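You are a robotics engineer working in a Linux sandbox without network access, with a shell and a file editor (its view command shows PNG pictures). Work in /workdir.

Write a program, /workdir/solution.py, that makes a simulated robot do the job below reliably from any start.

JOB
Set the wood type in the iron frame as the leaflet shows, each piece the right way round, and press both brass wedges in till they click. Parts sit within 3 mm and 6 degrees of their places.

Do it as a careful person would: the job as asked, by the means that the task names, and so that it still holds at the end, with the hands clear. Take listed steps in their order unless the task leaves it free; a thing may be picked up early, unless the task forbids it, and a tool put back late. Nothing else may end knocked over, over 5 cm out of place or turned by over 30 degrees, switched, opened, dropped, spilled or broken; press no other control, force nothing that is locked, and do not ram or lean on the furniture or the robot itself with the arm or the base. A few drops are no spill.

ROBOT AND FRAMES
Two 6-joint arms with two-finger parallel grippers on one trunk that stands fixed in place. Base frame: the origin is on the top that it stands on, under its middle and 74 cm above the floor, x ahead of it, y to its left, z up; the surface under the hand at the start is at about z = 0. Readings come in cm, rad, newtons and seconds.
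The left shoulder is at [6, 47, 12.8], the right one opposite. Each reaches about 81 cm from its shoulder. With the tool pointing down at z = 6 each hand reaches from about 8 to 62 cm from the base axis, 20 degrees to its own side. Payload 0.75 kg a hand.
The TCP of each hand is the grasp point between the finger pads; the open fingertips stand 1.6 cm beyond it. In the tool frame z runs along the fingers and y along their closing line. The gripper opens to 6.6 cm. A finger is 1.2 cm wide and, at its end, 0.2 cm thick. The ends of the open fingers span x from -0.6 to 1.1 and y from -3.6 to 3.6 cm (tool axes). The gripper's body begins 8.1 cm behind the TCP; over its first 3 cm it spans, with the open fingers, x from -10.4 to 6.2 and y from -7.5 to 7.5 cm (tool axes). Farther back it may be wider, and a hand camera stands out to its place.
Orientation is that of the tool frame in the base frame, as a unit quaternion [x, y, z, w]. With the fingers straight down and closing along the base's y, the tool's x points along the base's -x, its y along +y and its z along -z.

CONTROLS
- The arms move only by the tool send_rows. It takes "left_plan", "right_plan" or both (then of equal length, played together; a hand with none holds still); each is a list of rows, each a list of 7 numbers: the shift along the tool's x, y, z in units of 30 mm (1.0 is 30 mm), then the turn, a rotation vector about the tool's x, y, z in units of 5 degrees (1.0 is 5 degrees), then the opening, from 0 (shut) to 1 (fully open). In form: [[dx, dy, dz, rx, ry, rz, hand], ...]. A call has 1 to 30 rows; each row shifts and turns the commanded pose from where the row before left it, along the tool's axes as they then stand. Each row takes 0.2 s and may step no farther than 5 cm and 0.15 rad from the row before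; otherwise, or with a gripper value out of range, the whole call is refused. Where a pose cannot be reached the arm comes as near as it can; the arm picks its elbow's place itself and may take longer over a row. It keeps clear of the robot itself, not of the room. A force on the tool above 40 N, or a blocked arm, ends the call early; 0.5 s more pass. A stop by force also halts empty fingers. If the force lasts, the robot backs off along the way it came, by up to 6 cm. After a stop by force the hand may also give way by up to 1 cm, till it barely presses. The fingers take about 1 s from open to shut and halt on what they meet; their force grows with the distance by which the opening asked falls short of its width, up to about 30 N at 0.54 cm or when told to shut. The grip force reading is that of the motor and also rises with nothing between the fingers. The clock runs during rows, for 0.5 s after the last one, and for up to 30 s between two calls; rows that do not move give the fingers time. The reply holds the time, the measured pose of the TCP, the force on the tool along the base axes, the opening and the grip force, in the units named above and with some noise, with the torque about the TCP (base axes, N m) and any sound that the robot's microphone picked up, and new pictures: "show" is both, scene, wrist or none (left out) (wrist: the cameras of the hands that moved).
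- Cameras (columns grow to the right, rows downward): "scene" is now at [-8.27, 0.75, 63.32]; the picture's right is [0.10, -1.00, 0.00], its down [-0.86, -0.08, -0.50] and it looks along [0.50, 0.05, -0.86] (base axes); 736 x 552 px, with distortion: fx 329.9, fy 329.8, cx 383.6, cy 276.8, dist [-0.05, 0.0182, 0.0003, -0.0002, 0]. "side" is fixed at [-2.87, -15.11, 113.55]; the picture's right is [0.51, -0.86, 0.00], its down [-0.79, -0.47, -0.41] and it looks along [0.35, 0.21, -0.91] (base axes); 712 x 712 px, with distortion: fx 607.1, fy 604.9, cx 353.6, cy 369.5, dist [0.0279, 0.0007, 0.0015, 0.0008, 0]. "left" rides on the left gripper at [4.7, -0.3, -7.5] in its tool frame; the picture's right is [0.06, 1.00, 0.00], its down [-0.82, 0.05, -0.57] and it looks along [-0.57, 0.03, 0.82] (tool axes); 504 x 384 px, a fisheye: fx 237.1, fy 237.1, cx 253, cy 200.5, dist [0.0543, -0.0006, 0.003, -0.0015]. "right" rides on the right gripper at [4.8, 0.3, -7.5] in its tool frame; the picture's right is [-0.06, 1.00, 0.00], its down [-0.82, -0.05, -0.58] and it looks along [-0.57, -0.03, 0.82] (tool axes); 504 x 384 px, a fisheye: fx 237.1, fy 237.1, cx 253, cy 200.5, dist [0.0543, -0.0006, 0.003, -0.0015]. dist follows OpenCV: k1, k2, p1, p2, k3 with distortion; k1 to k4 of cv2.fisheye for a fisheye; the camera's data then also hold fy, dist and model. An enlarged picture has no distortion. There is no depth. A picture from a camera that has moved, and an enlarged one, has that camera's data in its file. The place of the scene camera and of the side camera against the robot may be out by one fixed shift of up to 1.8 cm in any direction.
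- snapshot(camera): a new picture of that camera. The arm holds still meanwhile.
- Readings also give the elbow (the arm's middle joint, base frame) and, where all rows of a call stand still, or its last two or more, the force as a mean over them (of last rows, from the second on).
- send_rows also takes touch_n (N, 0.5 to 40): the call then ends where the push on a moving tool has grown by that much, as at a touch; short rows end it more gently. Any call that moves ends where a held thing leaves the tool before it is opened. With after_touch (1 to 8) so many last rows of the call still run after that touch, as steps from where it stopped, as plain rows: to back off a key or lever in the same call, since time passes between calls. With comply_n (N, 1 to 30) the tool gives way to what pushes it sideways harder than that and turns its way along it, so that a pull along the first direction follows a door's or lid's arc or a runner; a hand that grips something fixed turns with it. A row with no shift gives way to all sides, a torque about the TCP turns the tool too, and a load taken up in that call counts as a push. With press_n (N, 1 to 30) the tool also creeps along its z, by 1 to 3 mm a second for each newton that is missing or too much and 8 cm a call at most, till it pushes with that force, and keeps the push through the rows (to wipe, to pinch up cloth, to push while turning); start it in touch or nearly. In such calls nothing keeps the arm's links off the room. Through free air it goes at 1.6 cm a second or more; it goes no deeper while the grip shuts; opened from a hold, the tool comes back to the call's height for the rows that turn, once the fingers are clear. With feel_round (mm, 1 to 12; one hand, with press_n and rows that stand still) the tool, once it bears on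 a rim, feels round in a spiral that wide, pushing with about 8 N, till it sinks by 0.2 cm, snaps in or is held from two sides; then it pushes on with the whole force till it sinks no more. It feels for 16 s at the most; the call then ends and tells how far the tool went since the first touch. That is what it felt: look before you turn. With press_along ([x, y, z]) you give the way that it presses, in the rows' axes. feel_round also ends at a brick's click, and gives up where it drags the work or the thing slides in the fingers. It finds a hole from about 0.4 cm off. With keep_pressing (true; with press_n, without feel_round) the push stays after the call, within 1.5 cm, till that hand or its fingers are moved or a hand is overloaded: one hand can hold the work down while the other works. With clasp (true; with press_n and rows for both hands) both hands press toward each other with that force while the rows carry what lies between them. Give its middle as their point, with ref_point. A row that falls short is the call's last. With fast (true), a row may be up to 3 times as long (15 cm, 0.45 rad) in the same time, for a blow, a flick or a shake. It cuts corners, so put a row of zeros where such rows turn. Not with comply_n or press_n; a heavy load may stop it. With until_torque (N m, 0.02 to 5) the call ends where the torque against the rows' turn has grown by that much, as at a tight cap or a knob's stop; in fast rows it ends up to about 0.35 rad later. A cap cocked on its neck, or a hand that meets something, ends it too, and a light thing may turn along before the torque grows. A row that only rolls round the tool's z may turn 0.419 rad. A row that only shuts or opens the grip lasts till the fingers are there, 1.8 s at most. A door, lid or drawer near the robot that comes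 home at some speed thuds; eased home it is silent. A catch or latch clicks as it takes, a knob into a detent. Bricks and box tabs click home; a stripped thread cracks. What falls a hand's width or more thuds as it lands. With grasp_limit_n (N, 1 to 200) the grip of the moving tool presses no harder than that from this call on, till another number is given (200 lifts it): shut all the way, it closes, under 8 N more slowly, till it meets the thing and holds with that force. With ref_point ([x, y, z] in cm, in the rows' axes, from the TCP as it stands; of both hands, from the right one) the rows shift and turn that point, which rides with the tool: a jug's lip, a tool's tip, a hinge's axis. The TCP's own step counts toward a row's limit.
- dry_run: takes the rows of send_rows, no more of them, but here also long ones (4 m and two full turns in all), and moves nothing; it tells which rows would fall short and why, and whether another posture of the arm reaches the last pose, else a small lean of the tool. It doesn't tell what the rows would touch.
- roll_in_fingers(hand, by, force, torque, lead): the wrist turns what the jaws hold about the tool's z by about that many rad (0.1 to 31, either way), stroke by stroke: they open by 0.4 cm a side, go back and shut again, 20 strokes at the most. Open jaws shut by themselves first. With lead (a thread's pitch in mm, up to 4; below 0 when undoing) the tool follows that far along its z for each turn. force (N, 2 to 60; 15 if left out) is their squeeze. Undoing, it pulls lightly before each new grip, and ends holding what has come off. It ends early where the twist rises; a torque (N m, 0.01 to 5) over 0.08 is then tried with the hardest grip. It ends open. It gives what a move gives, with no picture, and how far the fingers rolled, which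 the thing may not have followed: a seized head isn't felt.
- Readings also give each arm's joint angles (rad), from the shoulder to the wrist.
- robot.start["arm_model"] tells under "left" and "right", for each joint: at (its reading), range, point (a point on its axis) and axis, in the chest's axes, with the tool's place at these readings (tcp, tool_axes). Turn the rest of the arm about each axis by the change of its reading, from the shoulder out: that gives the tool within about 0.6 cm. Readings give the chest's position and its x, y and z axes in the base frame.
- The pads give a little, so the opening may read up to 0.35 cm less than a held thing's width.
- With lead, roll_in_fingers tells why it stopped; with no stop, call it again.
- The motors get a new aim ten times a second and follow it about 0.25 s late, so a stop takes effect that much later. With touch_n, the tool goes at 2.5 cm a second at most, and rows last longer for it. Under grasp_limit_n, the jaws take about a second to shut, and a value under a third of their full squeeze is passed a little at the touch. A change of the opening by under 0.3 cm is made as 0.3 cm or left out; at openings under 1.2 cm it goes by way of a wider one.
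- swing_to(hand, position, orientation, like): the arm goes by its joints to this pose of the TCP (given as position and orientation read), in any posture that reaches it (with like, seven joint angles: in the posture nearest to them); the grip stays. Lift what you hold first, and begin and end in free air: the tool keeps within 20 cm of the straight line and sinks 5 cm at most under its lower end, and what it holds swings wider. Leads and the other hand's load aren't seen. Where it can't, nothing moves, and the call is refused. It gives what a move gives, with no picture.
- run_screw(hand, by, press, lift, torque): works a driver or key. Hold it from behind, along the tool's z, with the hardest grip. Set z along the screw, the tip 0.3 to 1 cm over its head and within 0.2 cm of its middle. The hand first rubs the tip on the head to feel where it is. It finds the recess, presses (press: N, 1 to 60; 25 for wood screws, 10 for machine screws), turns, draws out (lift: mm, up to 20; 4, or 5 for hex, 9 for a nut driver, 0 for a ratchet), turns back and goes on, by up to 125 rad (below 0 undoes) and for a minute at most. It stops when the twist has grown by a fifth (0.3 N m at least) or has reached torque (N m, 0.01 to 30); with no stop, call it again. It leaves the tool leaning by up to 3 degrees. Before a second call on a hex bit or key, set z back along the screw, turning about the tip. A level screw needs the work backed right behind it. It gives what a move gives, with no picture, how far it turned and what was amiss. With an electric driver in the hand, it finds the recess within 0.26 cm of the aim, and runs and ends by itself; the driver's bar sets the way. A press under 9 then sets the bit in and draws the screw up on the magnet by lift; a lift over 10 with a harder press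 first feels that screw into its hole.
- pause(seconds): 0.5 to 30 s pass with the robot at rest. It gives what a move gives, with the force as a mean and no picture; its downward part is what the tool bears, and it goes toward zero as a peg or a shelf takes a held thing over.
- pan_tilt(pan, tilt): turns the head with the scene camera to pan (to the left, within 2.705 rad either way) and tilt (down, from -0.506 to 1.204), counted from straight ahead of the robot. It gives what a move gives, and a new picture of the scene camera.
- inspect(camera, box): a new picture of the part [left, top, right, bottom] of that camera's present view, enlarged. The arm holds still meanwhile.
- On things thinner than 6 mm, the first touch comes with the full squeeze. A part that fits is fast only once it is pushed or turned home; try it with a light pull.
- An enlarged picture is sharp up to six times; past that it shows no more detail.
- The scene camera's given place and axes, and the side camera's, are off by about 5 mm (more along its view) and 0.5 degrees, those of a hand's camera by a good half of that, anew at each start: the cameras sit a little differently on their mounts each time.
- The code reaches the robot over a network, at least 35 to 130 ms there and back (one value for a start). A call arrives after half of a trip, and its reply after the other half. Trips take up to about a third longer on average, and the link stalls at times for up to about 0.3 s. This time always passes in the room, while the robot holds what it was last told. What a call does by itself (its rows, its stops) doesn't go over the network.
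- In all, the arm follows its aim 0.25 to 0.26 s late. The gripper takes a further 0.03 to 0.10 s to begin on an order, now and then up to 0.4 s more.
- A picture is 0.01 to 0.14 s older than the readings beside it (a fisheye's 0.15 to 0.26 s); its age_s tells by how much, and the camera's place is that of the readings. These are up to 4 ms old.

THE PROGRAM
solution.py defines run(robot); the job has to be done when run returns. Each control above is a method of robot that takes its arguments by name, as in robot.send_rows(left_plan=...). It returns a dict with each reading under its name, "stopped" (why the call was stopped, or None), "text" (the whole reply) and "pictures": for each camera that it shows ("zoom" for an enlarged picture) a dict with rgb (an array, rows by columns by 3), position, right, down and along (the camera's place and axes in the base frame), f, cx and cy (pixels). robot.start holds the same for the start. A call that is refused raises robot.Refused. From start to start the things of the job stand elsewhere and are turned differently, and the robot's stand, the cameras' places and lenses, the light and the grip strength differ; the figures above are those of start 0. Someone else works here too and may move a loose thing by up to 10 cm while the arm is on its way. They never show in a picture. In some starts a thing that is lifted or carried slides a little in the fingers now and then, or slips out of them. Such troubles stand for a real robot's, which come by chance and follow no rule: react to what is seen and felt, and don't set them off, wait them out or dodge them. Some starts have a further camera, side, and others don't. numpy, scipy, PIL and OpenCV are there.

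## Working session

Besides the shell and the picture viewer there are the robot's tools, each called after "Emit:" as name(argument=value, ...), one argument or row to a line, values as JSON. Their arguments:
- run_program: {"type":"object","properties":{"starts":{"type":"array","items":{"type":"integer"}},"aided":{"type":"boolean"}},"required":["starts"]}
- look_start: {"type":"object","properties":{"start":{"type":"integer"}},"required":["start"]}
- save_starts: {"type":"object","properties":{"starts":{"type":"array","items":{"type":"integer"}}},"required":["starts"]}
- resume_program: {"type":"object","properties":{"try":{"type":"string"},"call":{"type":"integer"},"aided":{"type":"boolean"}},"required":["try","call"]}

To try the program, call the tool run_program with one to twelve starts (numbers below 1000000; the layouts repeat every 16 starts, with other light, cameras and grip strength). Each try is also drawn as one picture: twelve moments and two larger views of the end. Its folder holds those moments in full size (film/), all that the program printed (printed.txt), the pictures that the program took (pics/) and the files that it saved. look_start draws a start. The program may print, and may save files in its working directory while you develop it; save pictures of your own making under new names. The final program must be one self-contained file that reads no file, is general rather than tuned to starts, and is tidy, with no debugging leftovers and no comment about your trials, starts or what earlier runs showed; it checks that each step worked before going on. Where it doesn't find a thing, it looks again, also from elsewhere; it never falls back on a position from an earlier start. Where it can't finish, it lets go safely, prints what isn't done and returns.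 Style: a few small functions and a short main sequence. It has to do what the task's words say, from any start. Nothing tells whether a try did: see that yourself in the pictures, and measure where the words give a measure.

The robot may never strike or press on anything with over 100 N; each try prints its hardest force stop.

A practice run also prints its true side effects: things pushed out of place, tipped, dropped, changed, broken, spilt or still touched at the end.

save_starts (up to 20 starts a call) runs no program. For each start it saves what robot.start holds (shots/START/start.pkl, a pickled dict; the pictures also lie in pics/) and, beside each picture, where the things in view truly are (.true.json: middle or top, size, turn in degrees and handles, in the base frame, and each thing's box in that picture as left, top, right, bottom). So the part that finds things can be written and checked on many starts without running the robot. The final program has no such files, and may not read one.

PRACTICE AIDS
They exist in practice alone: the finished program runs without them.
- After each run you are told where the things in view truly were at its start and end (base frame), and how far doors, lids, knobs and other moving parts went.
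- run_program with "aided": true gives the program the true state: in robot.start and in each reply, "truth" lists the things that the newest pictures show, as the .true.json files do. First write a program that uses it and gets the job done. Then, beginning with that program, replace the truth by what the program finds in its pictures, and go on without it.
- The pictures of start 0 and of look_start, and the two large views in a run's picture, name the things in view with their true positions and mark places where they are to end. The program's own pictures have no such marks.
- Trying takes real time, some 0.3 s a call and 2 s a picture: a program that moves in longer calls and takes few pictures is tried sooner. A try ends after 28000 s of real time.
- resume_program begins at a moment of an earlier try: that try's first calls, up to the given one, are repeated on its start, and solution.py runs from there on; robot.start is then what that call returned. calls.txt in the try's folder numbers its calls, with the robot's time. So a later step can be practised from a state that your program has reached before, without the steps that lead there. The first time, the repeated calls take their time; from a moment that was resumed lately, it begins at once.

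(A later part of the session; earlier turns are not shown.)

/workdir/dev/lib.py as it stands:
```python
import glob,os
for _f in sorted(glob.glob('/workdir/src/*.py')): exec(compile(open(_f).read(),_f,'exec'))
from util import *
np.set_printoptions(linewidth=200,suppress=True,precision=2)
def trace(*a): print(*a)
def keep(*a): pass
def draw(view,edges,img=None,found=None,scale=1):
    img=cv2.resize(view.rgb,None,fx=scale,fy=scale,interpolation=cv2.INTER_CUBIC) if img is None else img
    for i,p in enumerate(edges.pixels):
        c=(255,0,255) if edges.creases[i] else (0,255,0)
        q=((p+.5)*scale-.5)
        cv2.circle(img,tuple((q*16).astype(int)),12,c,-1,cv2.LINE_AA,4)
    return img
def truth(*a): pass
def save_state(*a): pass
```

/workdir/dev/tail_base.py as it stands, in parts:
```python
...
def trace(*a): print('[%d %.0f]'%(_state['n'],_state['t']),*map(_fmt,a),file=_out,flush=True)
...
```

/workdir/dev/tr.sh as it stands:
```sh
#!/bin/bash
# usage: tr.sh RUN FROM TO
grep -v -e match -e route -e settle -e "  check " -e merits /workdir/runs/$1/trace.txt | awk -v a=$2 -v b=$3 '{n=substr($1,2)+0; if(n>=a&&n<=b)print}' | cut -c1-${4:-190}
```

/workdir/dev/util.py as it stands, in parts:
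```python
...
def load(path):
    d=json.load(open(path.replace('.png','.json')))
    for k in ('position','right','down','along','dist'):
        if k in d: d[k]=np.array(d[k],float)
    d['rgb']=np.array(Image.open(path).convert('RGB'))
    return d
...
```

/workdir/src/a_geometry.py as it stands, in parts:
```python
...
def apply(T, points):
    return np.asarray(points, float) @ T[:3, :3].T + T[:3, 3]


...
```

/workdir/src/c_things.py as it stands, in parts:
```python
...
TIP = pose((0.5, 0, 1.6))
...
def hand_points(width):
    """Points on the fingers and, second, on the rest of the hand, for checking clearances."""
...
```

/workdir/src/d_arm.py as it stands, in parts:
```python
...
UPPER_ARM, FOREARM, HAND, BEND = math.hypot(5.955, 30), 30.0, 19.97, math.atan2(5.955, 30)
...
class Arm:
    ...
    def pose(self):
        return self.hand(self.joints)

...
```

```bash
cd /workdir/dev && python - <<'E'
from lib import *
import pickle
def info(d,side):
    T=pose(d[side+'_position'],Rotation.from_quat(d[side+'_orientation']).as_matrix())@TIP
    P=apply(T,np.vstack(hand_points(round(d[side+'_width'],1)))); r=np.hypot(P[:,0],P[:,1]); k=r.argmin()
    w=apply(T,(0,0,-HAND-1.6))
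    return r[k],P[k],np.hypot(*w[:2]),w
for run in ('035_start204','021_start29'):
    log=pickle.load(open(f'/workdir/runs/{run}/log.pkl','rb'))
    for n,(name,kw,d) in enumerate(log):
        if 'out of reach' in d.get('text',''):
            side='left' if 'left_plan' in kw else 'right'
            print(run,n,[l for l in d['text'].split('\n') if 'out of reach' in l][0][-110:],info(d,side))
R=[]
for f in sorted(glob.glob('/workdir/runs/03*/log.pkl'))+sorted(glob.glob('/workdir/runs/02[45]*/log.pkl')):
    for n,(name,kw,d) in enumerate(pickle.load(open(f,'rb'))):
        if name=='send_rows' and 'out of reach' not in d['text']:
            side='left' if 'left_plan' in kw else 'right'
            if np.hypot(*d[side+'_position'][:2])<26: R.append((*info(d,side),f.split('/')[-2],n))
for r in sorted(R,key=lambda r:r[0])[:14]: print(r)
print()
for r in sorted(R,key=lambda r:r[2])[:8]: print(r)
E
```

```text
035_start204 490 ached as far as the arm can: row 3 (row 3: the arm would meet the robot's body; short by 0.6 cm and 0.017 rad) (np.float64(3.657269079991696), array([ 2.49,  2.68, 14.66]), np.float64(13.786638748501813), array([ 1.74, 13.68, 16.02]))
021_start29 421 ached as far as the arm can: row 10 (row 10: the arm would meet the robot's body; short by 0.4 cm and 0.0 rad) (np.float64(26.10621866344604), array([  2.37, -26.  ,  19.42]), np.float64(34.34533701955107), array([ 11.86, -32.23,  25.01]))
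021_start29 437 ached as far as the arm can: row 10 (row 10: the arm would meet the robot's body; short by 0.4 cm and 0.0 rad) (np.float64(27.01654821981687), array([ 11.25, -24.56,  17.63]), np.float64(34.40538720616003), array([ 11.78, -32.33,  25.06]))
(np.float64(1.6908465140373876), array([ 0.57,  1.59, 18.12]), np.float64(9.476730209025927), array([ 0.96,  9.43, 24.72]), '032_start5', 231)
(np.float64(1.6908465140373876), array([ 0.57,  1.59, 18.12]), np.float64(9.476730209025927), array([ 0.96,  9.43, 24.72]), '032_start5', 232)
(np.float64(1.6908465140373876), array([ 0.57,  1.59, 18.11]), np.float64(9.476730209025927), array([ 0.96,  9.43, 24.71]), '032_start5', 233)
(np.float64(1.6908465140373876), array([ 0.57,  1.59, 18.11]), np.float64(9.476730209025927), array([ 0.96,  9.43, 24.71]), '032_start5', 234)
(np.float64(1.8535100344607771), array([ 1.7 , -0.73, 24.79]), np.float64(5.843103636011907), array([ 4.2 , -4.06, 20.37]), '032_start10', 373)
(np.float64(1.8957687198470248), array([ 1.71, -0.81, 24.58]), np.float64(5.920076424067395), array([ 4.24, -4.13, 20.17]), '032_start10', 371)
(np.float64(1.9000885532453007), array([ 1.71, -0.82, 24.57]), np.float64(5.927065123711108), array([ 4.24, -4.14, 20.16]), '032_start10', 372)
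(np.float64(1.9282634557223004), array([ 1.73, -0.86, 24.58]), np.float64(5.953418487574435), array([ 4.25, -4.17, 20.16]), '032_start10', 370)
(np.float64(1.9658149458464267), array([ 1.76, -0.87, 24.61]), np.float64(5.989043509927629), array([ 4.29, -4.18, 20.19]), '032_start10', 369)
(np.float64(2.638192056403011), array([ 2.29,  1.3 , 20.06]), np.float64(11.737568567928884), array([ 0.16, 11.74, 23.21]), '032_start5', 230)
(np.float64(3.2296577233749115), array([ 3.11, -0.87, 20.47]), np.float64(11.065527753682328), array([11.06,  0.14, 28.15]), '031_start116', 426)
(np.float64(3.4132634892385667), array([ 3.41, -0.15,  7.41]), np.float64(10.218979528722164), array([ 7.17, -7.28, 14.53]), '032_start10', 365)
(np.float64(3.415896722754008), array([ 3.41, -0.11,  8.98]), np.float64(10.242094315696882), array([ 7.18, -7.3 , 16.03]), '032_start10', 361)
(np.float64(3.4276500407877273), array([ 3.43, -0.12,  7.53]), np.float64(10.246941572303552), array([ 7.22, -7.27, 14.62]), '032_start10', 363)

(np.float64(1.8535100344607771), array([ 1.7 , -0.73, 24.79]), np.float64(5.843103636011907), array([ 4.2 , -4.06, 20.37]), '032_start10', 373)
(np.float64(1.8957687198470248), array([ 1.71, -0.81, 24.58]), np.float64(5.920076424067395), array([ 4.24, -4.13, 20.17]), '032_start10', 371)
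(np.float64(1.9000885532453007), array([ 1.71, -0.82, 24.57]), np.float64(5.927065123711108), array([ 4.24, -4.14, 20.16]), '032_start10', 372)
(np.float64(1.9282634557223004), array([ 1.73, -0.86, 24.58]), np.float64(5.953418487574435), array([ 4.25, -4.17, 20.16]), '032_start10', 370)
(np.float64(1.9658149458464267), array([ 1.76, -0.87, 24.61]), np.float64(5.989043509927629), array([ 4.29, -4.18, 20.19]), '032_start10', 369)
(np.float64(3.4714109819780616), array([ 1.97, -2.86, 15.27]), np.float64(8.365657797049064), array([ 8.03, -2.33, 28.49]), '032_start5', 385)
(np.float64(3.6595068623620084), array([ 2.25, -2.89, 13.61]), np.float64(8.446919487843612), array([ 8.15, -2.21, 26.89]), '032_start5', 383)
(np.float64(4.366755477815888), array([ 4.36,  0.15, 19.17]), np.float64(9.248452554126864), array([ 9.25,  0.03, 20.02]), '035_start204', 558)
```

```bash
cd /workdir && python - <<'E'
import re,glob,numpy as np
np.set_printoptions(precision=1,suppress=True,linewidth=170)
def rows(f):
    for l in open(f):
        if ' settle ' in l:
            v=[float(x) for x in re.findall(r'-?\d+\.\d*',l[l.index('settle'):])]
            yield int(l[1:].split()[0]),l.split()[3],np.array(v)
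R=[r for r in rows('runs/035_start204/trace.txt') if r[1]=='left']
for i in range(0,len(R),12):
    a=np.array([r[2] for r in R[i:i+12]]); m=np.where(a[:,3:]==0,np.nan,a[:,3:])
    print(R[i][0],a[:,:3].mean(0).round(2)*10,np.nanmean(m,0))
print()
for f in sorted(glob.glob('runs/035*/trace.txt')):
    out=[]
    for side in('left','right'):
        R=[r for r in rows(f) if r[1]==side]; a=np.array([r[2] for r in R]); w=a[:,7]
        out.append([round(float(np.nanmean(np.where(x==0,np.nan,x))),0) for x in np.array_split(w,5)])
    print(f[9:17],*out)
E
```

```text
173 [-0.1 -0.3 -0.1] [-2.2 -0.4  1.1  0.9 -1.2 -2.4]
210 [-0.2  0.4 -0.6] [ nan  0.1 -5.5 -0.5  3.8 -2.7]
263 [-0.2 -0.2 -0.4] [-2.1  2.5 -3.  -0.1 -0.2  1.2]
292 [-0.1 -0.3 -0.1] [ nan -0.2 -1.5  1.1  0.  -0.7]
324 [-0.1  0.5 -0.9] [-0.2  2.1 -2.   1.2  1.1  0. ]
352 [-1.8  0.4  2.6] [-16.5 -15.8  -7.9   6.3  20.9 -18.6]
405 [0.3 0.6 0.7] [ 5.2  1.5 -6.1  2.7  6.9 -6.4]
427 [-0.2 -0.1  1.4] [-0.3 -1.  -5.7 -5.3  6.5  4. ]
534 [-0.5  0.2 -1.1] [-0.4  1.2  2.2 -3.9 -0.8 -0.2]
565 [-0.5 -0.  -0.5] [-2.7  0.2 -1.8 -3.   0.1  1. ]
631 [-0.1 -0.1  0.4] [ nan -0.1 -0.6  0.4 -0.1 -1.8]
662 [-0.2  0.1 -0.9] [ 1.6  1.8 -1.8 -4.4  0.4  1. ]
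736 [-0.3  0.1 -0.9] [-2.6  0.5 -0.5 -2.7  0.5 -0.2]
804 [-0.  -0.1 -1.5] [ 0.4  2.9 -3.  -4.   0.2  0.9]
833 [ 0.1  0.5 -1.6] [ nan  2.4 -1.7  1.2  2.7  1.1]

start200 [1.0, 0.0, 0.0, 1.0, -1.0] [-1.0, 0.0, 0.0, 1.0, -0.0]
start201 [3.0, -1.0, 0.0, 3.0, 1.0] [0.0, 3.0, -1.0, 1.0, -1.0]
start202 [-1.0, -2.0, -1.0, 0.0, 1.0] [-2.0, 1.0, 1.0, -1.0, 2.0]
start203 [-1.0, 1.0, -0.0, 1.0, 0.0] [-1.0, 1.0, 2.0, -2.0, -1.0]
start204 [1.0, 8.0, 5.0, 0.0, 1.0] [0.0, 0.0, -0.0, -2.0, 2.0]
start205 [2.0, 0.0, 1.0, 1.0, 1.0] [-1.0, -1.0, -1.0, -1.0, 2.0]
start206 [1.0, 0.0, -0.0, 0.0, 0.0] [0.0, 1.0, -0.0, 0.0, -0.0]
start207 [1.0, 0.0, 1.0, -2.0, 0.0] [2.0, 1.0, 2.0, -0.0, -1.0]
start208 [0.0, 1.0, 2.0, 1.0, -3.0] [1.0, 2.0, 1.0, -1.0, 1.0]
start209 [3.0, 1.0, -2.0, 1.0, -1.0] [-1.0, 1.0, 0.0, 0.0, -1.0]
start210 [1.0, 1.0, 0.0, 1.0, 3.0] [-1.0, 2.0, -1.0, -2.0, 1.0]
start211 [1.0, -1.0, -1.0, 2.0, -0.0] [1.0, 0.0, -1.0, -0.0, -1.0]<stdin>:11: RuntimeWarning: Mean of empty slice
```

```bash
cd /workdir && dev/tr.sh 035_start204 338 372 150 | grep -v -e "TRUE" ; awk '{n=substr($1,2)+0; if(n>=345&&n<=372)print}' runs/035_start204/trace.txt | grep settle | cut -c1-120; python - <<'E'
import pickle,numpy as np
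log=pickle.load(open('/workdir/runs/035_start204/log.pkl','rb'))
for n in range(345,372):
    name,kw,d=log[n]
    if name!='send_rows': continue
    side='left' if 'left_plan' in kw else 'right'
    extra=[l for l in d['text'].split('\n') if not l.startswith(('t:','left_','right_','chest','head','truth'))]
    print(n,side,len(kw[side+'_plan']),d['t'],d[side+'_joint angles'],[e[:110] for e in extra][:2])
E
```

```text
[343 708] piece T block 0.73 165 0.59 [17.34 11.92  1.23] [ 0.03 -0.13  0.02]
[345 712] gripped T block 2.28 2.40 [-0.05 -0.04  0.03 -0.21 -0.39  0.41]
[348 717] held T block 0.80 150 [ 0.01  0.08  0.13 -0.13  0.19  0.03]
[356 730] MOVE T block right final 0.01 5.80 0.00 0.00
[361 752] piece T block 0.95 233 0.93 [13.98  0.03  1.16] [-0.08  0.13  0.01]
[364 756] piece T block 0.95 217 0.94 [13.95 -0.02  1.2 ] [-0.03 -0.06  0.04]
[366 760] gripped T block 4.08 4.20 [-0.06 -0.05 -0.04 -0.06  0.36 -0.01]
[369 765] held T block 0.72 122 [ 0.01  0.02  0.18 -0.02  0.58 -0.05]
[349 720] settle left [-0.1  -0.1  -0.05] [  0.     7.38 -11.36   3.67   9.84  -2.14]
[350 722] settle left [-0.05  0.27 -0.14] [0.   0.   0.   2.9  8.73 0.  ]
[351 722] settle left [-0.06  0.08 -0.34] [0.   0.   0.   0.   0.71 5.03]
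[352 724] settle left [-0.02 -0.08 -0.06] [ 0.    5.39 -7.38  0.    5.15  2.7 ]
[362 755] settle right [-0.02 -0.11 -0.05] [ 0.   -1.42  4.41  0.   -1.03  1.11]
[363 756] settle right [-0.02  0.03 -0.11] [ 0.    0.    0.    0.   -1.58  0.  ]
[365 758] settle right [-0.04 -0.06 -0.04] [  0.    -5.53  11.12   0.   -11.93   0.  ]
[370 767] settle right [ 0.12  0.07 -0.05] [ 0.    4.31 -5.36  0.    0.83  1.4 ]
[371 768] settle right [ 0.   -0.12 -0.23] [ 0.    0.    0.   -3.6  -6.11  0.  ]
[372 769] settle right [ 0.02 -0.08 -0.13] [ 0.    3.4   0.   -0.7   6.07 -0.01]
345 left 3 711.8 [1.25, 0.283, 0.0, 1.906, -0.002, 0.953, 1.325] ["left joints allow a turn about the tool's z of: [4.363, -1.745]"]
346 left 10 714.4 [1.248, 0.18, 0.0, 1.812, -0.009, 1.138, 1.328] ["left joints allow a turn about the tool's z of: [4.363, -1.745]"]
347 left 9 716.8 [1.396, 0.527, 0.0, 1.279, -0.012, 1.328, 1.45] ["left joints allow a turn about the tool's z of: [4.363, -1.571]"]
349 left 15 720.5 [1.401, 0.586, 0.0, 1.367, -0.012, 1.18, 1.466] ["left joints allow a turn about the tool's z of: [4.538, -1.571]"]
350 left 2 721.5 [1.401, 0.586, 0.0, 1.368, -0.021, 1.194, 1.468] ["left joints allow a turn about the tool's z of: [4.538, -1.571]"]
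351 left 2 722.5 [1.401, 0.59, 0.0, 1.368, -0.017, 1.182, 1.457] ["left joints allow a turn about the tool's z of: [4.363, -1.571]"]
352 left 2 723.5 [1.401, 0.585, 0.0, 1.368, -0.017, 1.176, 1.459] ["left joints allow a turn about the tool's z of: [4.538, -1.571]"]
353 left 3 724.6 [1.4, 0.59, 0.0, 1.375, -0.017, 1.164, 1.457] ["left joints allow a turn about the tool's z of: [4.538, -1.571]"]
354 left 3 725.8 [1.4, 0.59, 0.0, 1.384, -0.016, 1.152, 1.456] ["left joints allow a turn about the tool's z of: [4.538, -1.571]"]
355 left 3 727.6 [1.4, 0.59, 0.0, 1.382, -0.017, 1.154, 1.456] ["left joints allow a turn about the tool's z of: [4.538, -1.571]"]
356 left 10 730.2 [1.398, 0.524, 0.0, 1.276, -0.017, 1.319, 1.459] ["left joints allow a turn about the tool's z of: [4.538, -1.571]"]
357 left 30 736.8 [0.979, -0.271, 0.0, 1.827, -0.019, 1.573, 0.75] ["left joints allow a turn about the tool's z of: [3.665, -2.269]"]
358 left 24 742.2 [0.253, -0.412, 0.0, 1.59, -0.026, 1.943, 0.243] ["left joints allow a turn about the tool's z of: [3.142, -2.793]"]
359 right 30 748.8 [1.302, 0.129, 0.0, 1.731, 0.009, 1.216, -0.129] ["right joints allow a turn about the tool's z of: [3.142, -2.793]"]
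360 right 12 751.7 [1.396, 0.421, 0.0, 1.463, 0.017, 1.187, -0.187] ["right joints allow a turn about the tool's z of: [3.142, -2.793]"]
362 right 12 755.4 [1.396, 0.482, 0.0, 1.524, 0.019, 1.077, -0.185] ["right joints allow a turn about the tool's z of: [3.142, -2.793]"]
363 right 2 756.3 [1.396, 0.482, 0.0, 1.525, 0.021, 1.068, -0.187] ["right joints allow a turn about the tool's z of: [3.142, -2.793]"]
365 right 4 758.1 [1.396, 0.496, 0.0, 1.548, 0.021, 1.031, -0.187] ["right joints allow a turn about the tool's z of: [3.142, -2.793]"]
366 right 3 759.6 [1.396, 0.499, 0.0, 1.548, 0.021, 1.03, -0.187] ["right joints allow a turn about the tool's z of: [3.142, -2.793]"]
367 right 10 762.2 [1.396, 0.424, 0.0, 1.461, 0.021, 1.196, -0.187] ["right joints allow a turn about the tool's z of: [3.142, -2.793]"]
368 right 12 765.2 [1.042, 0.387, 0.0, 1.487, 0.023, 1.204, -0.483] ["right joints allow a turn about the tool's z of: [3.491, -2.443]"]
370 right 6 767.1 [1.042, 0.417, 0.0, 1.511, 0.021, 1.157, -0.478] ["right joints allow a turn about the tool's z of: [3.491, -2.443]"]
371 right 2 768.0 [1.042, 0.419, 0.0, 1.515, 0.021, 1.161, -0.471] ["right joints allow a turn about the tool's z of: [3.491, -2.443]"]
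```

```bash
cd /workdir && awk '{n=substr($1,2)+0; if(n>=372&&n<=433)print}' runs/035_start204/trace.txt | grep -e "settle left" -e MOVE -e gripped -e "route left"| cut -c1-120; python - <<'E'
import pickle,numpy as np
log=pickle.load(open('/workdir/runs/035_start204/log.pkl','rb'))
for n in range(384,402):
    name,kw,d=log[n]
    if name!='send_rows': continue
    side='left' if 'left_plan' in kw else 'right'
    extra=[l for l in d['text'].split('\n') if not l.startswith(('t:','left_','right_','chest','head','truth','left joints','right joints'))]
    print(n,side,len(kw[side+'_plan']),d['t'],d[side+'_joint angles'],d[side+'_force'],[e[:110] for e in extra][:2])
E
```

```text
[380 778] MOVE heart block left final 1.18 5.80 22.00 22.00
[382 788] route left 0 34
[386 800] settle left [-0.35  0.07  0.16] [-21.34 -23.28   5.62  11.69  21.25 -38.34]
[387 801] settle left [-0.26  0.01 -0.02] [-17.07  -4.06   1.26  11.59  14.58 -32.7 ]
[388 802] settle left [-0.02  0.24  0.09] [  0.     0.     0.     4.3   10.69 -14.54]
[389 803] settle left [-0.06  0.19  0.07] [  0.     0.     0.     9.52   6.81 -26.28]
[392 806] settle left [-0.34  0.09  0.31] [-14.26 -27.39  -0.18  -1.33  34.55 -20.42]
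[393 807] settle left [-0.36  0.1   0.29] [-15.5  -25.36   0.     0.    36.18 -22.83]
[394 808] settle left [-0.37  0.11  0.28] [-15.26 -25.64   0.     0.    34.17 -22.66]
[395 809] settle left [-0.38  0.11  0.27] [-15.71 -25.63   0.     0.    34.95 -23.58]
[397 812] gripped heart block 4.08 4.20 [-0.27 -0.06  0.39  0.37 -0.29  0.68]
[398 815] route left 0 40
[402 826] settle left [ 0.02 -0.14  0.69] [  0.    -0.66 -22.68   2.15  21.69  -9.  ]
[403 827] settle left [ 0.   -0.1   0.52] [  0.     0.   -15.75   0.    15.45  -7.77]
[404 828] settle left [-0.01 -0.1   0.55] [  0.     0.   -16.04   0.    15.92  -8.1 ]
[405 829] settle left [-0.02 -0.11 -0.53] [  0.    15.46 -13.15   0.     7.19  -9.6 ]
[408 831] settle left [0.66 0.16 0.62] [ 10.24  -3.78 -13.32   4.16  11.77  -6.17]
[409 832] settle left [-0.01  0.13  0.1 ] [ 0.22 -4.21  3.41  2.14  2.67 -3.1 ]
[410 833] settle left [-0.01  0.15  0.01] [0.   0.   0.   2.78 6.25 0.  ]
[411 834] settle left [-0.01  0.15 -0.01] [ 0.    0.    0.    3.69  6.09 -3.92]
[413 836] settle left [ 0.03  0.05 -0.02] [  0.     0.08  -0.21   4.58   1.23 -10.19]
[416 841] route left 0 2
[419 844] settle left [-0.02 -0.06  0.02] [ 0.    3.7  -6.93  0.23  5.27 -3.94]
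[421 845] settle left [0.03 0.01 0.41] [ 0.   -5.56 -2.88  0.    4.97 -9.17]
[422 846] settle left [-0.12  0.12 -0.26] [ 0.    4.86 -2.42  1.06  9.36 -3.21]
[423 847] settle left [-0.08  0.06  0.09] [0.   1.08 0.   0.   9.14 0.  ]
[424 848] settle left [-0.1   0.05  0.19] [0.   0.   0.   0.   3.95 0.  ]
[426 850] settle left [ 0.03 -0.03  0.26] [  0.     2.13 -13.66   3.21  15.22  -8.57]
[427 851] settle left [-0.01  0.07  0.1 ] [ 0.    1.33 -7.21  1.08 12.11 -5.13]
[432 857] route left 0 16
384 left 4 795.7 [0.579, -0.723, 0.0, 2.697, -0.213, 0.81, 0.503] [-0.8, -0.1, 3.0] []
386 left 15 800.0 [0.579, -0.616, 0.0, 2.806, -0.281, 0.6, 0.599] [-0.2, -0.8, 4.0] []
387 left 2 801.0 [0.579, -0.597, 0.0, 2.801, -0.283, 0.595, 0.593] [-2.6, -0.2, 0.1] []
388 left 2 802.1 [0.576, -0.597, 0.0, 2.801, -0.304, 0.595, 0.585] [-1.6, 0.5, 1.0] []
389 left 2 803.1 [0.578, -0.597, 0.0, 2.8, -0.3, 0.595, 0.595] [-2.1, 2.2, 0.4] []
390 left 2 804.0 [0.576, -0.597, 0.0, 2.8, -0.295, 0.595, 0.588] [-3.8, 0.3, -0.3] []
392 left 7 806.4 [0.574, -0.56, 0.0, 2.829, -0.309, 0.529, 0.627] [0.7, -0.3, 4.9] []
393 left 2 807.4 [0.574, -0.56, 0.0, 2.829, -0.309, 0.529, 0.627] [-0.2, -0.3, 3.0] []
394 left 2 808.4 [0.574, -0.56, 0.0, 2.831, -0.309, 0.529, 0.627] [-0.9, 0.0, 3.2] []
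395 left 2 809.3 [0.574, -0.56, 0.0, 2.831, -0.309, 0.529, 0.627] [-1.6, 0.2, 4.0] []
396 left 2 810.3 [0.574, -0.559, 0.0, 2.831, -0.309, 0.529, 0.627] [0.1, -0.3, 3.8] []
397 left 3 811.9 [0.581, -0.555, 0.0, 2.831, -0.319, 0.529, 0.641] [-2.4, 2.1, 4.2] []
398 left 13 815.1 [0.579, -0.744, 0.0, 2.69, -0.218, 0.829, 0.524] [1.5, 0.4, -4.4] []
399 left 30 821.7 [1.105, 0.454, 0.0, 1.403, 0.103, 0.956, -0.347] [-3.4, 8.0, 0.5] []
400 left 10 824.5 [1.122, 0.705, 0.0, 0.972, 0.162, 1.117, -0.492] [-5.4, 11.1, -0.7] []
```

```bash
cd /workdir && wc -l src/*.py
```

```text
    21 src/0_head.py
   125 src/a_geometry.py
   182 src/b_vision.py
   143 src/c_things.py
   212 src/d_arm.py
   203 src/e_finding.py
   234 src/f_bench.py
   234 src/g_planning.py
   618 src/h_actions.py
  1972 total
```

```bash
cd /workdir && cat src/d_arm.py
```

```text
# ---------------------------------------------------------------- one arm

UPPER_ARM, FOREARM, HAND, BEND = math.hypot(5.955, 30), 30.0, 19.97, math.atan2(5.955, 30)
LOWEST = np.array([-2.0, -1.7, 0.45, -2.0, 0.3, -2.95])
HIGHEST = np.array([2.0, 1.15, 2.9, 2.0, 2.12, 2.95])
SLACK = np.array([4.5, 1.5, 2.5, 2.5, 2.5, 4]) / 1000  # a joint sticks, and is left alone, within this of its aim
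ERROR_SPREAD = np.r_[[0.05] * 6, [1.0] * 3, [0.015] * 3, [0.1] * 3, [0.004] * 3]
DOWN = np.diag([-1.0, 1, -1])


class Trouble(Exception):
    """A step did not work out; it may be tried again."""


class Arm:
    """An arm with soft joints. Poses are those of the hand's axes, as they truly stand in the room.

    `errors` holds the joints' offsets, the base's shift and the hand's, as learnt from views of the frame."""

    def __init__(self, robot, side):
        self.robot, self.side = robot, side
        self.shoulder = np.array([6, 47 if side == 'left' else -47, 12.8])
        self.sightings, self.calibrated, self.bias, self.click = [], False, np.zeros((6, 2)), False
        self.set_errors(np.zeros(18))
        self.take(robot.start)
        self.given_mount = inv(self.read_pose) @ View(robot.start['pictures'][side]).pose
        self.mount = inv(TIP) @ self.given_mount
        self.opening, self.parked = FULL_WIDTH, False
        self.held, self.hold, self.first_hold = None, None, None
        self.command, self.aim, self.way, self.driven = None, self.joints, np.ones(6), np.zeros(6, bool)
        self.expected = self.joints

    def take(self, reply):
        turn = Rotation.from_quat(reply[self.side + '_orientation']).as_matrix()
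        self.read_pose = pose(reply[self.side + '_position'], turn)
        self.joints = self.solve(self.read_pose)
        self.width, self.force = reply[self.side + '_width'], np.array(reply[self.side + '_force'])
        self.click |= any(sound in (reply.get('heard') or '') for sound in ('snap', 'click'))
        return reply

    def tool(self, q):
        """The TCP's pose as the motors would read it."""
        waist = rot('z', q[0])
        forearm = waist @ rot('y', q[1] + q[2])
        turn = forearm @ rot('z', q[3]) @ rot('y', q[4]) @ rot('z', q[5])
        return pose(self.elbow(q) + FOREARM * forearm[:, 2] + HAND * turn[:, 2], turn)

    def elbow(self, q):
        out, up = math.sin(q[1] + BEND), math.cos(q[1] + BEND)
        return self.shoulder + UPPER_ARM * np.array([out * math.cos(q[0]), out * math.sin(q[0]), up])

    def solve(self, T):
        """The joints, elbow up, that `tool` turns into T; stretched out where T is too far."""
        x, y, z = T[:3, 3] - HAND * T[:3, 2] - self.shoulder
        cosine = (x * x + y * y + z * z - UPPER_ARM ** 2 - FOREARM ** 2) / (2 * UPPER_ARM * FOREARM)
        bend = math.acos(min(1, max(-1, cosine)))
        lift = math.atan2(math.hypot(x, y), z) - math.atan2(FOREARM * math.sin(bend), UPPER_ARM + FOREARM * cosine)
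        M = (rot('z', math.atan2(y, x)) @ rot('y', lift + bend)).T @ T[:3, :3]
        return np.array([math.atan2(y, x), lift - BEND, bend + BEND, math.atan2(M[1, 2], M[0, 2]),
                         math.acos(min(1, max(-1, M[2, 2]))), math.atan2(M[2, 1], -M[2, 0])])

    def set_errors(self, errors):
        self.errors, self.base, self.tip = errors, twist(errors[6:12]), TIP @ twist(errors[12:])

    def hand(self, q):
        return self.base @ self.tool(q + self.errors[:6]) @ self.tip

    def joints_for(self, T):
        return self.solve(inv(self.base) @ T @ inv(self.tip)) - self.errors[:6]

    def reaches(self, q):
        return bool(((q > LOWEST) & (q < HIGHEST)).all())

    @property
    def pose(self):
        return self.hand(self.joints)

    def line(self, start, end, step):
        """Joints along a straight, eased move, at most `step` cm apart."""
        A, B = self.tool(start), self.tool(end)
        turned = np.abs(end - start)
        length = max(np.linalg.norm(B[:3, 3] - A[:3, 3]) / step, (turned[0] + turned[3:].sum()) / min(0.09, step / 15))
        path = []
        for t in (1 - np.cos(np.linspace(0, np.pi, 2 + int(1.6 * length))[1:])) / 2:
            T = A + (B - A) * t
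            T[:3, 2] = unit(T[:3, 2])
            path.append(np.r_[self.solve(T)[:5], start[5] + (end[5] - start[5]) * t])
        return path

    def lag(self, q):
        """How far each joint rests from its command after moving the way it last did."""
        forearm = math.sin(q[1] + q[2])
        load = (UPPER_ARM * math.sin(q[1] + BEND) + 18 * forearm) / 40
        sag = np.array([0, 2 + 17 * load, 10 * forearm, 0, 0, 0])
        friction = np.array([2.8, 3.5 + 12 * abs(load), 2 + 7.5 * abs(forearm), 3.7, 3.7, 3.7])
        return (sag - self.way * friction) / 1000 + self.bias[range(6), (self.way > 0).astype(int)]

    def steer(self, path, wrist_only):
        """Commands that make the joints follow a path; the wrist makes up for large joints that stay stuck."""
        stuck = ((np.abs(np.array(path) - self.joints).max(0) < SLACK) | wrist_only) & (np.arange(6) < 3)
        commands, command, at = [], self.command, self.joints
        self.driven = np.zeros(6, bool)
        for q in path:
            wanted, q = self.hand(q)[:2, 3], np.where(stuck, self.joints, q)
            got = self.hand(q)[:2, 3]
            J = np.column_stack([self.hand(q + d)[:2, 3] - got for d in 1e-4 * np.eye(6)[3:5]]) / 1e-4
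            q[3:5] += np.linalg.solve(J.T @ J + 10 * np.eye(2), J.T @ (wanted - got))
            moves = (np.abs(q - at) > SLACK) | (self.driven & ((q - at) * self.way > 0))
            self.way, at = np.where(moves, np.sign(q - at), self.way), np.where(moves, q, at)
            self.driven |= moves
            command = np.where(self.driven, at - self.lag(at), command)
            commands.append(command)
        self.expected = at
        return commands

    def rows(self, start, end):
        """The row that takes the command from some joints to others, or several if one would be too long."""
        step = untwist(inv(self.tool(start)) @ self.tool(end))
        if np.linalg.norm(step[:3]) > 4.8 or np.linalg.norm(step[3:]) > 0.145:
            return self.rows(start, (start + end) / 2) + self.rows((start + end) / 2, end)
        return [[*step[:3] / 3, *step[3:] / np.radians(5), self.opening / FULL_WIDTH]]

    def follow(self, path, wrist_only=False, **options):
        """Send the rows for a path of joints, and return the last reply."""
        if self.command is None:
            self.anchor()
        commands = [self.command] + self.steer(path, wrist_only)
        rows = [row for start, end in zip(commands, commands[1:]) for row in self.rows(start, end)]
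        self.command, self.aim, self.parked = commands[-1], path[-1], False
        for first in range(0, len(rows), 30):
            reply = self.send(rows[first:first + 30], **options)
        return reply

    def send(self, rows, **options):
        try:
            reply = self.take(self.robot.send_rows(**{self.side + '_plan': rows}, show='none', **options))
        except self.robot.Refused as refusal:
            reply = {'stopped': refusal}
        if reply['stopped'] or 'out of reach' in reply['text']:
            self.start_afresh()
            raise Trouble(f"the {self.side} arm was stopped: {reply['stopped'] or 'out of reach'}")
        return reply

    def start_afresh(self):
        """Go on from where the arm is, not from where it was sent."""
        self.command, self.aim = None, self.joints

    def anchor(self):
        """Rows count from the commanded pose, so give the arm a command that is known."""
        self.command = self.joints - self.lag(self.joints)
        T = self.tool(self.command)
        self.take(self.robot.swing_to(hand=self.side, position=list(T[:3, 3]),
                                      orientation=list(Rotation.from_matrix(T[:3, :3]).as_quat())))

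    def glide(self, *poses, step=0.6, **options):
        """Go straight through poses, whatever is touched on the way."""
        path = [self.aim]
        for q in map(self.joints_for, poses):
            q[5] = path[-1][5] + wrap(q[5] - path[-1][5])
            path += self.line(path[-1], q, step)
        return self.follow(path[1:], **options)

    def settle(self):
        """In free air, correct till the hand is where it was sent; small misses are left to the wrist."""
        for _ in range(4):
            missed = np.where(self.driven, self.joints - self.expected, 0)
            side = range(6), (self.way > 0).astype(int)
            self.bias[side] = np.clip(self.bias[side] + 0.5 * missed, -0.008, 0.008)
            self.driven[:] = False
            trace('settle', self.side, self.miss(), missed * 1000)  #D
            aside, high = np.linalg.norm(self.miss()[:2]), abs(self.miss()[2])
            if aside < 0.1 and high < 0.22:
                break
            self.follow([self.aim] * 2, wrist_only=aside < 0.3 and high < 0.22)

    def miss(self):
        """How far the fingertips are from where they were sent."""
        return self.pose[:3, 3] - self.hand(self.aim)[:3, 3]

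    def set_fingers(self, opening):
        self.opening = float(np.clip(opening, 0, FULL_WIDTH))
        return self.send([[0] * 6 + [self.opening / FULL_WIDTH]] * 3)

    def look(self, box=None):
        """A view from the hand; it also holds the joints from which it was taken, and what the fingers may hide."""
        reply = self.robot.inspect(camera=self.side, box=box) if box else self.robot.snapshot(camera=self.side)
        view = View(reply['pictures']['zoom' if box else self.side])
        view.joints = self.solve(view.pose @ inv(self.given_mount))
        view.fingers = [(finger_cover(round(self.width, 1)), inv(self.mount))]
        return view

    def camera(self, view):
        return self.hand(view.joints) @ self.mount

    def note(self, joints, fit):
        """Keep a sighting of the frame: the joints, the hand's pose in the frame's axes, and how far to trust it."""
        seen = inv(fit.pose) @ inv(self.mount)
        lever = np.kron(np.eye(2), seen[:3, :3])
        lever[:3, 3:] = np.cross(seen[:3, 3], seen[:3, :3].T).T
        spread = np.linalg.inv(0.3 * fit.information + 1e-3 * np.eye(6))
        spread += lever @ np.diag([0.05] * 3 + [0.003] * 3) ** 2 @ lever.T
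        self.sightings.append((joints, seen, np.linalg.inv(np.linalg.cholesky(spread))))

    def learn(self, frame):
        """Fit `errors` to all sightings of the frame."""
        def misfit(errors):
            self.set_errors(errors)
            return np.concatenate([weights @ untwist(seen @ inv(self.hand(q)) @ frame)
                                   for q, seen, weights in self.sightings] + [errors / ERROR_SPREAD])

        best = least_squares(misfit, self.errors, loss='soft_l1', f_scale=2, x_scale=ERROR_SPREAD, max_nfev=8)
        self.set_errors(best.x)
```

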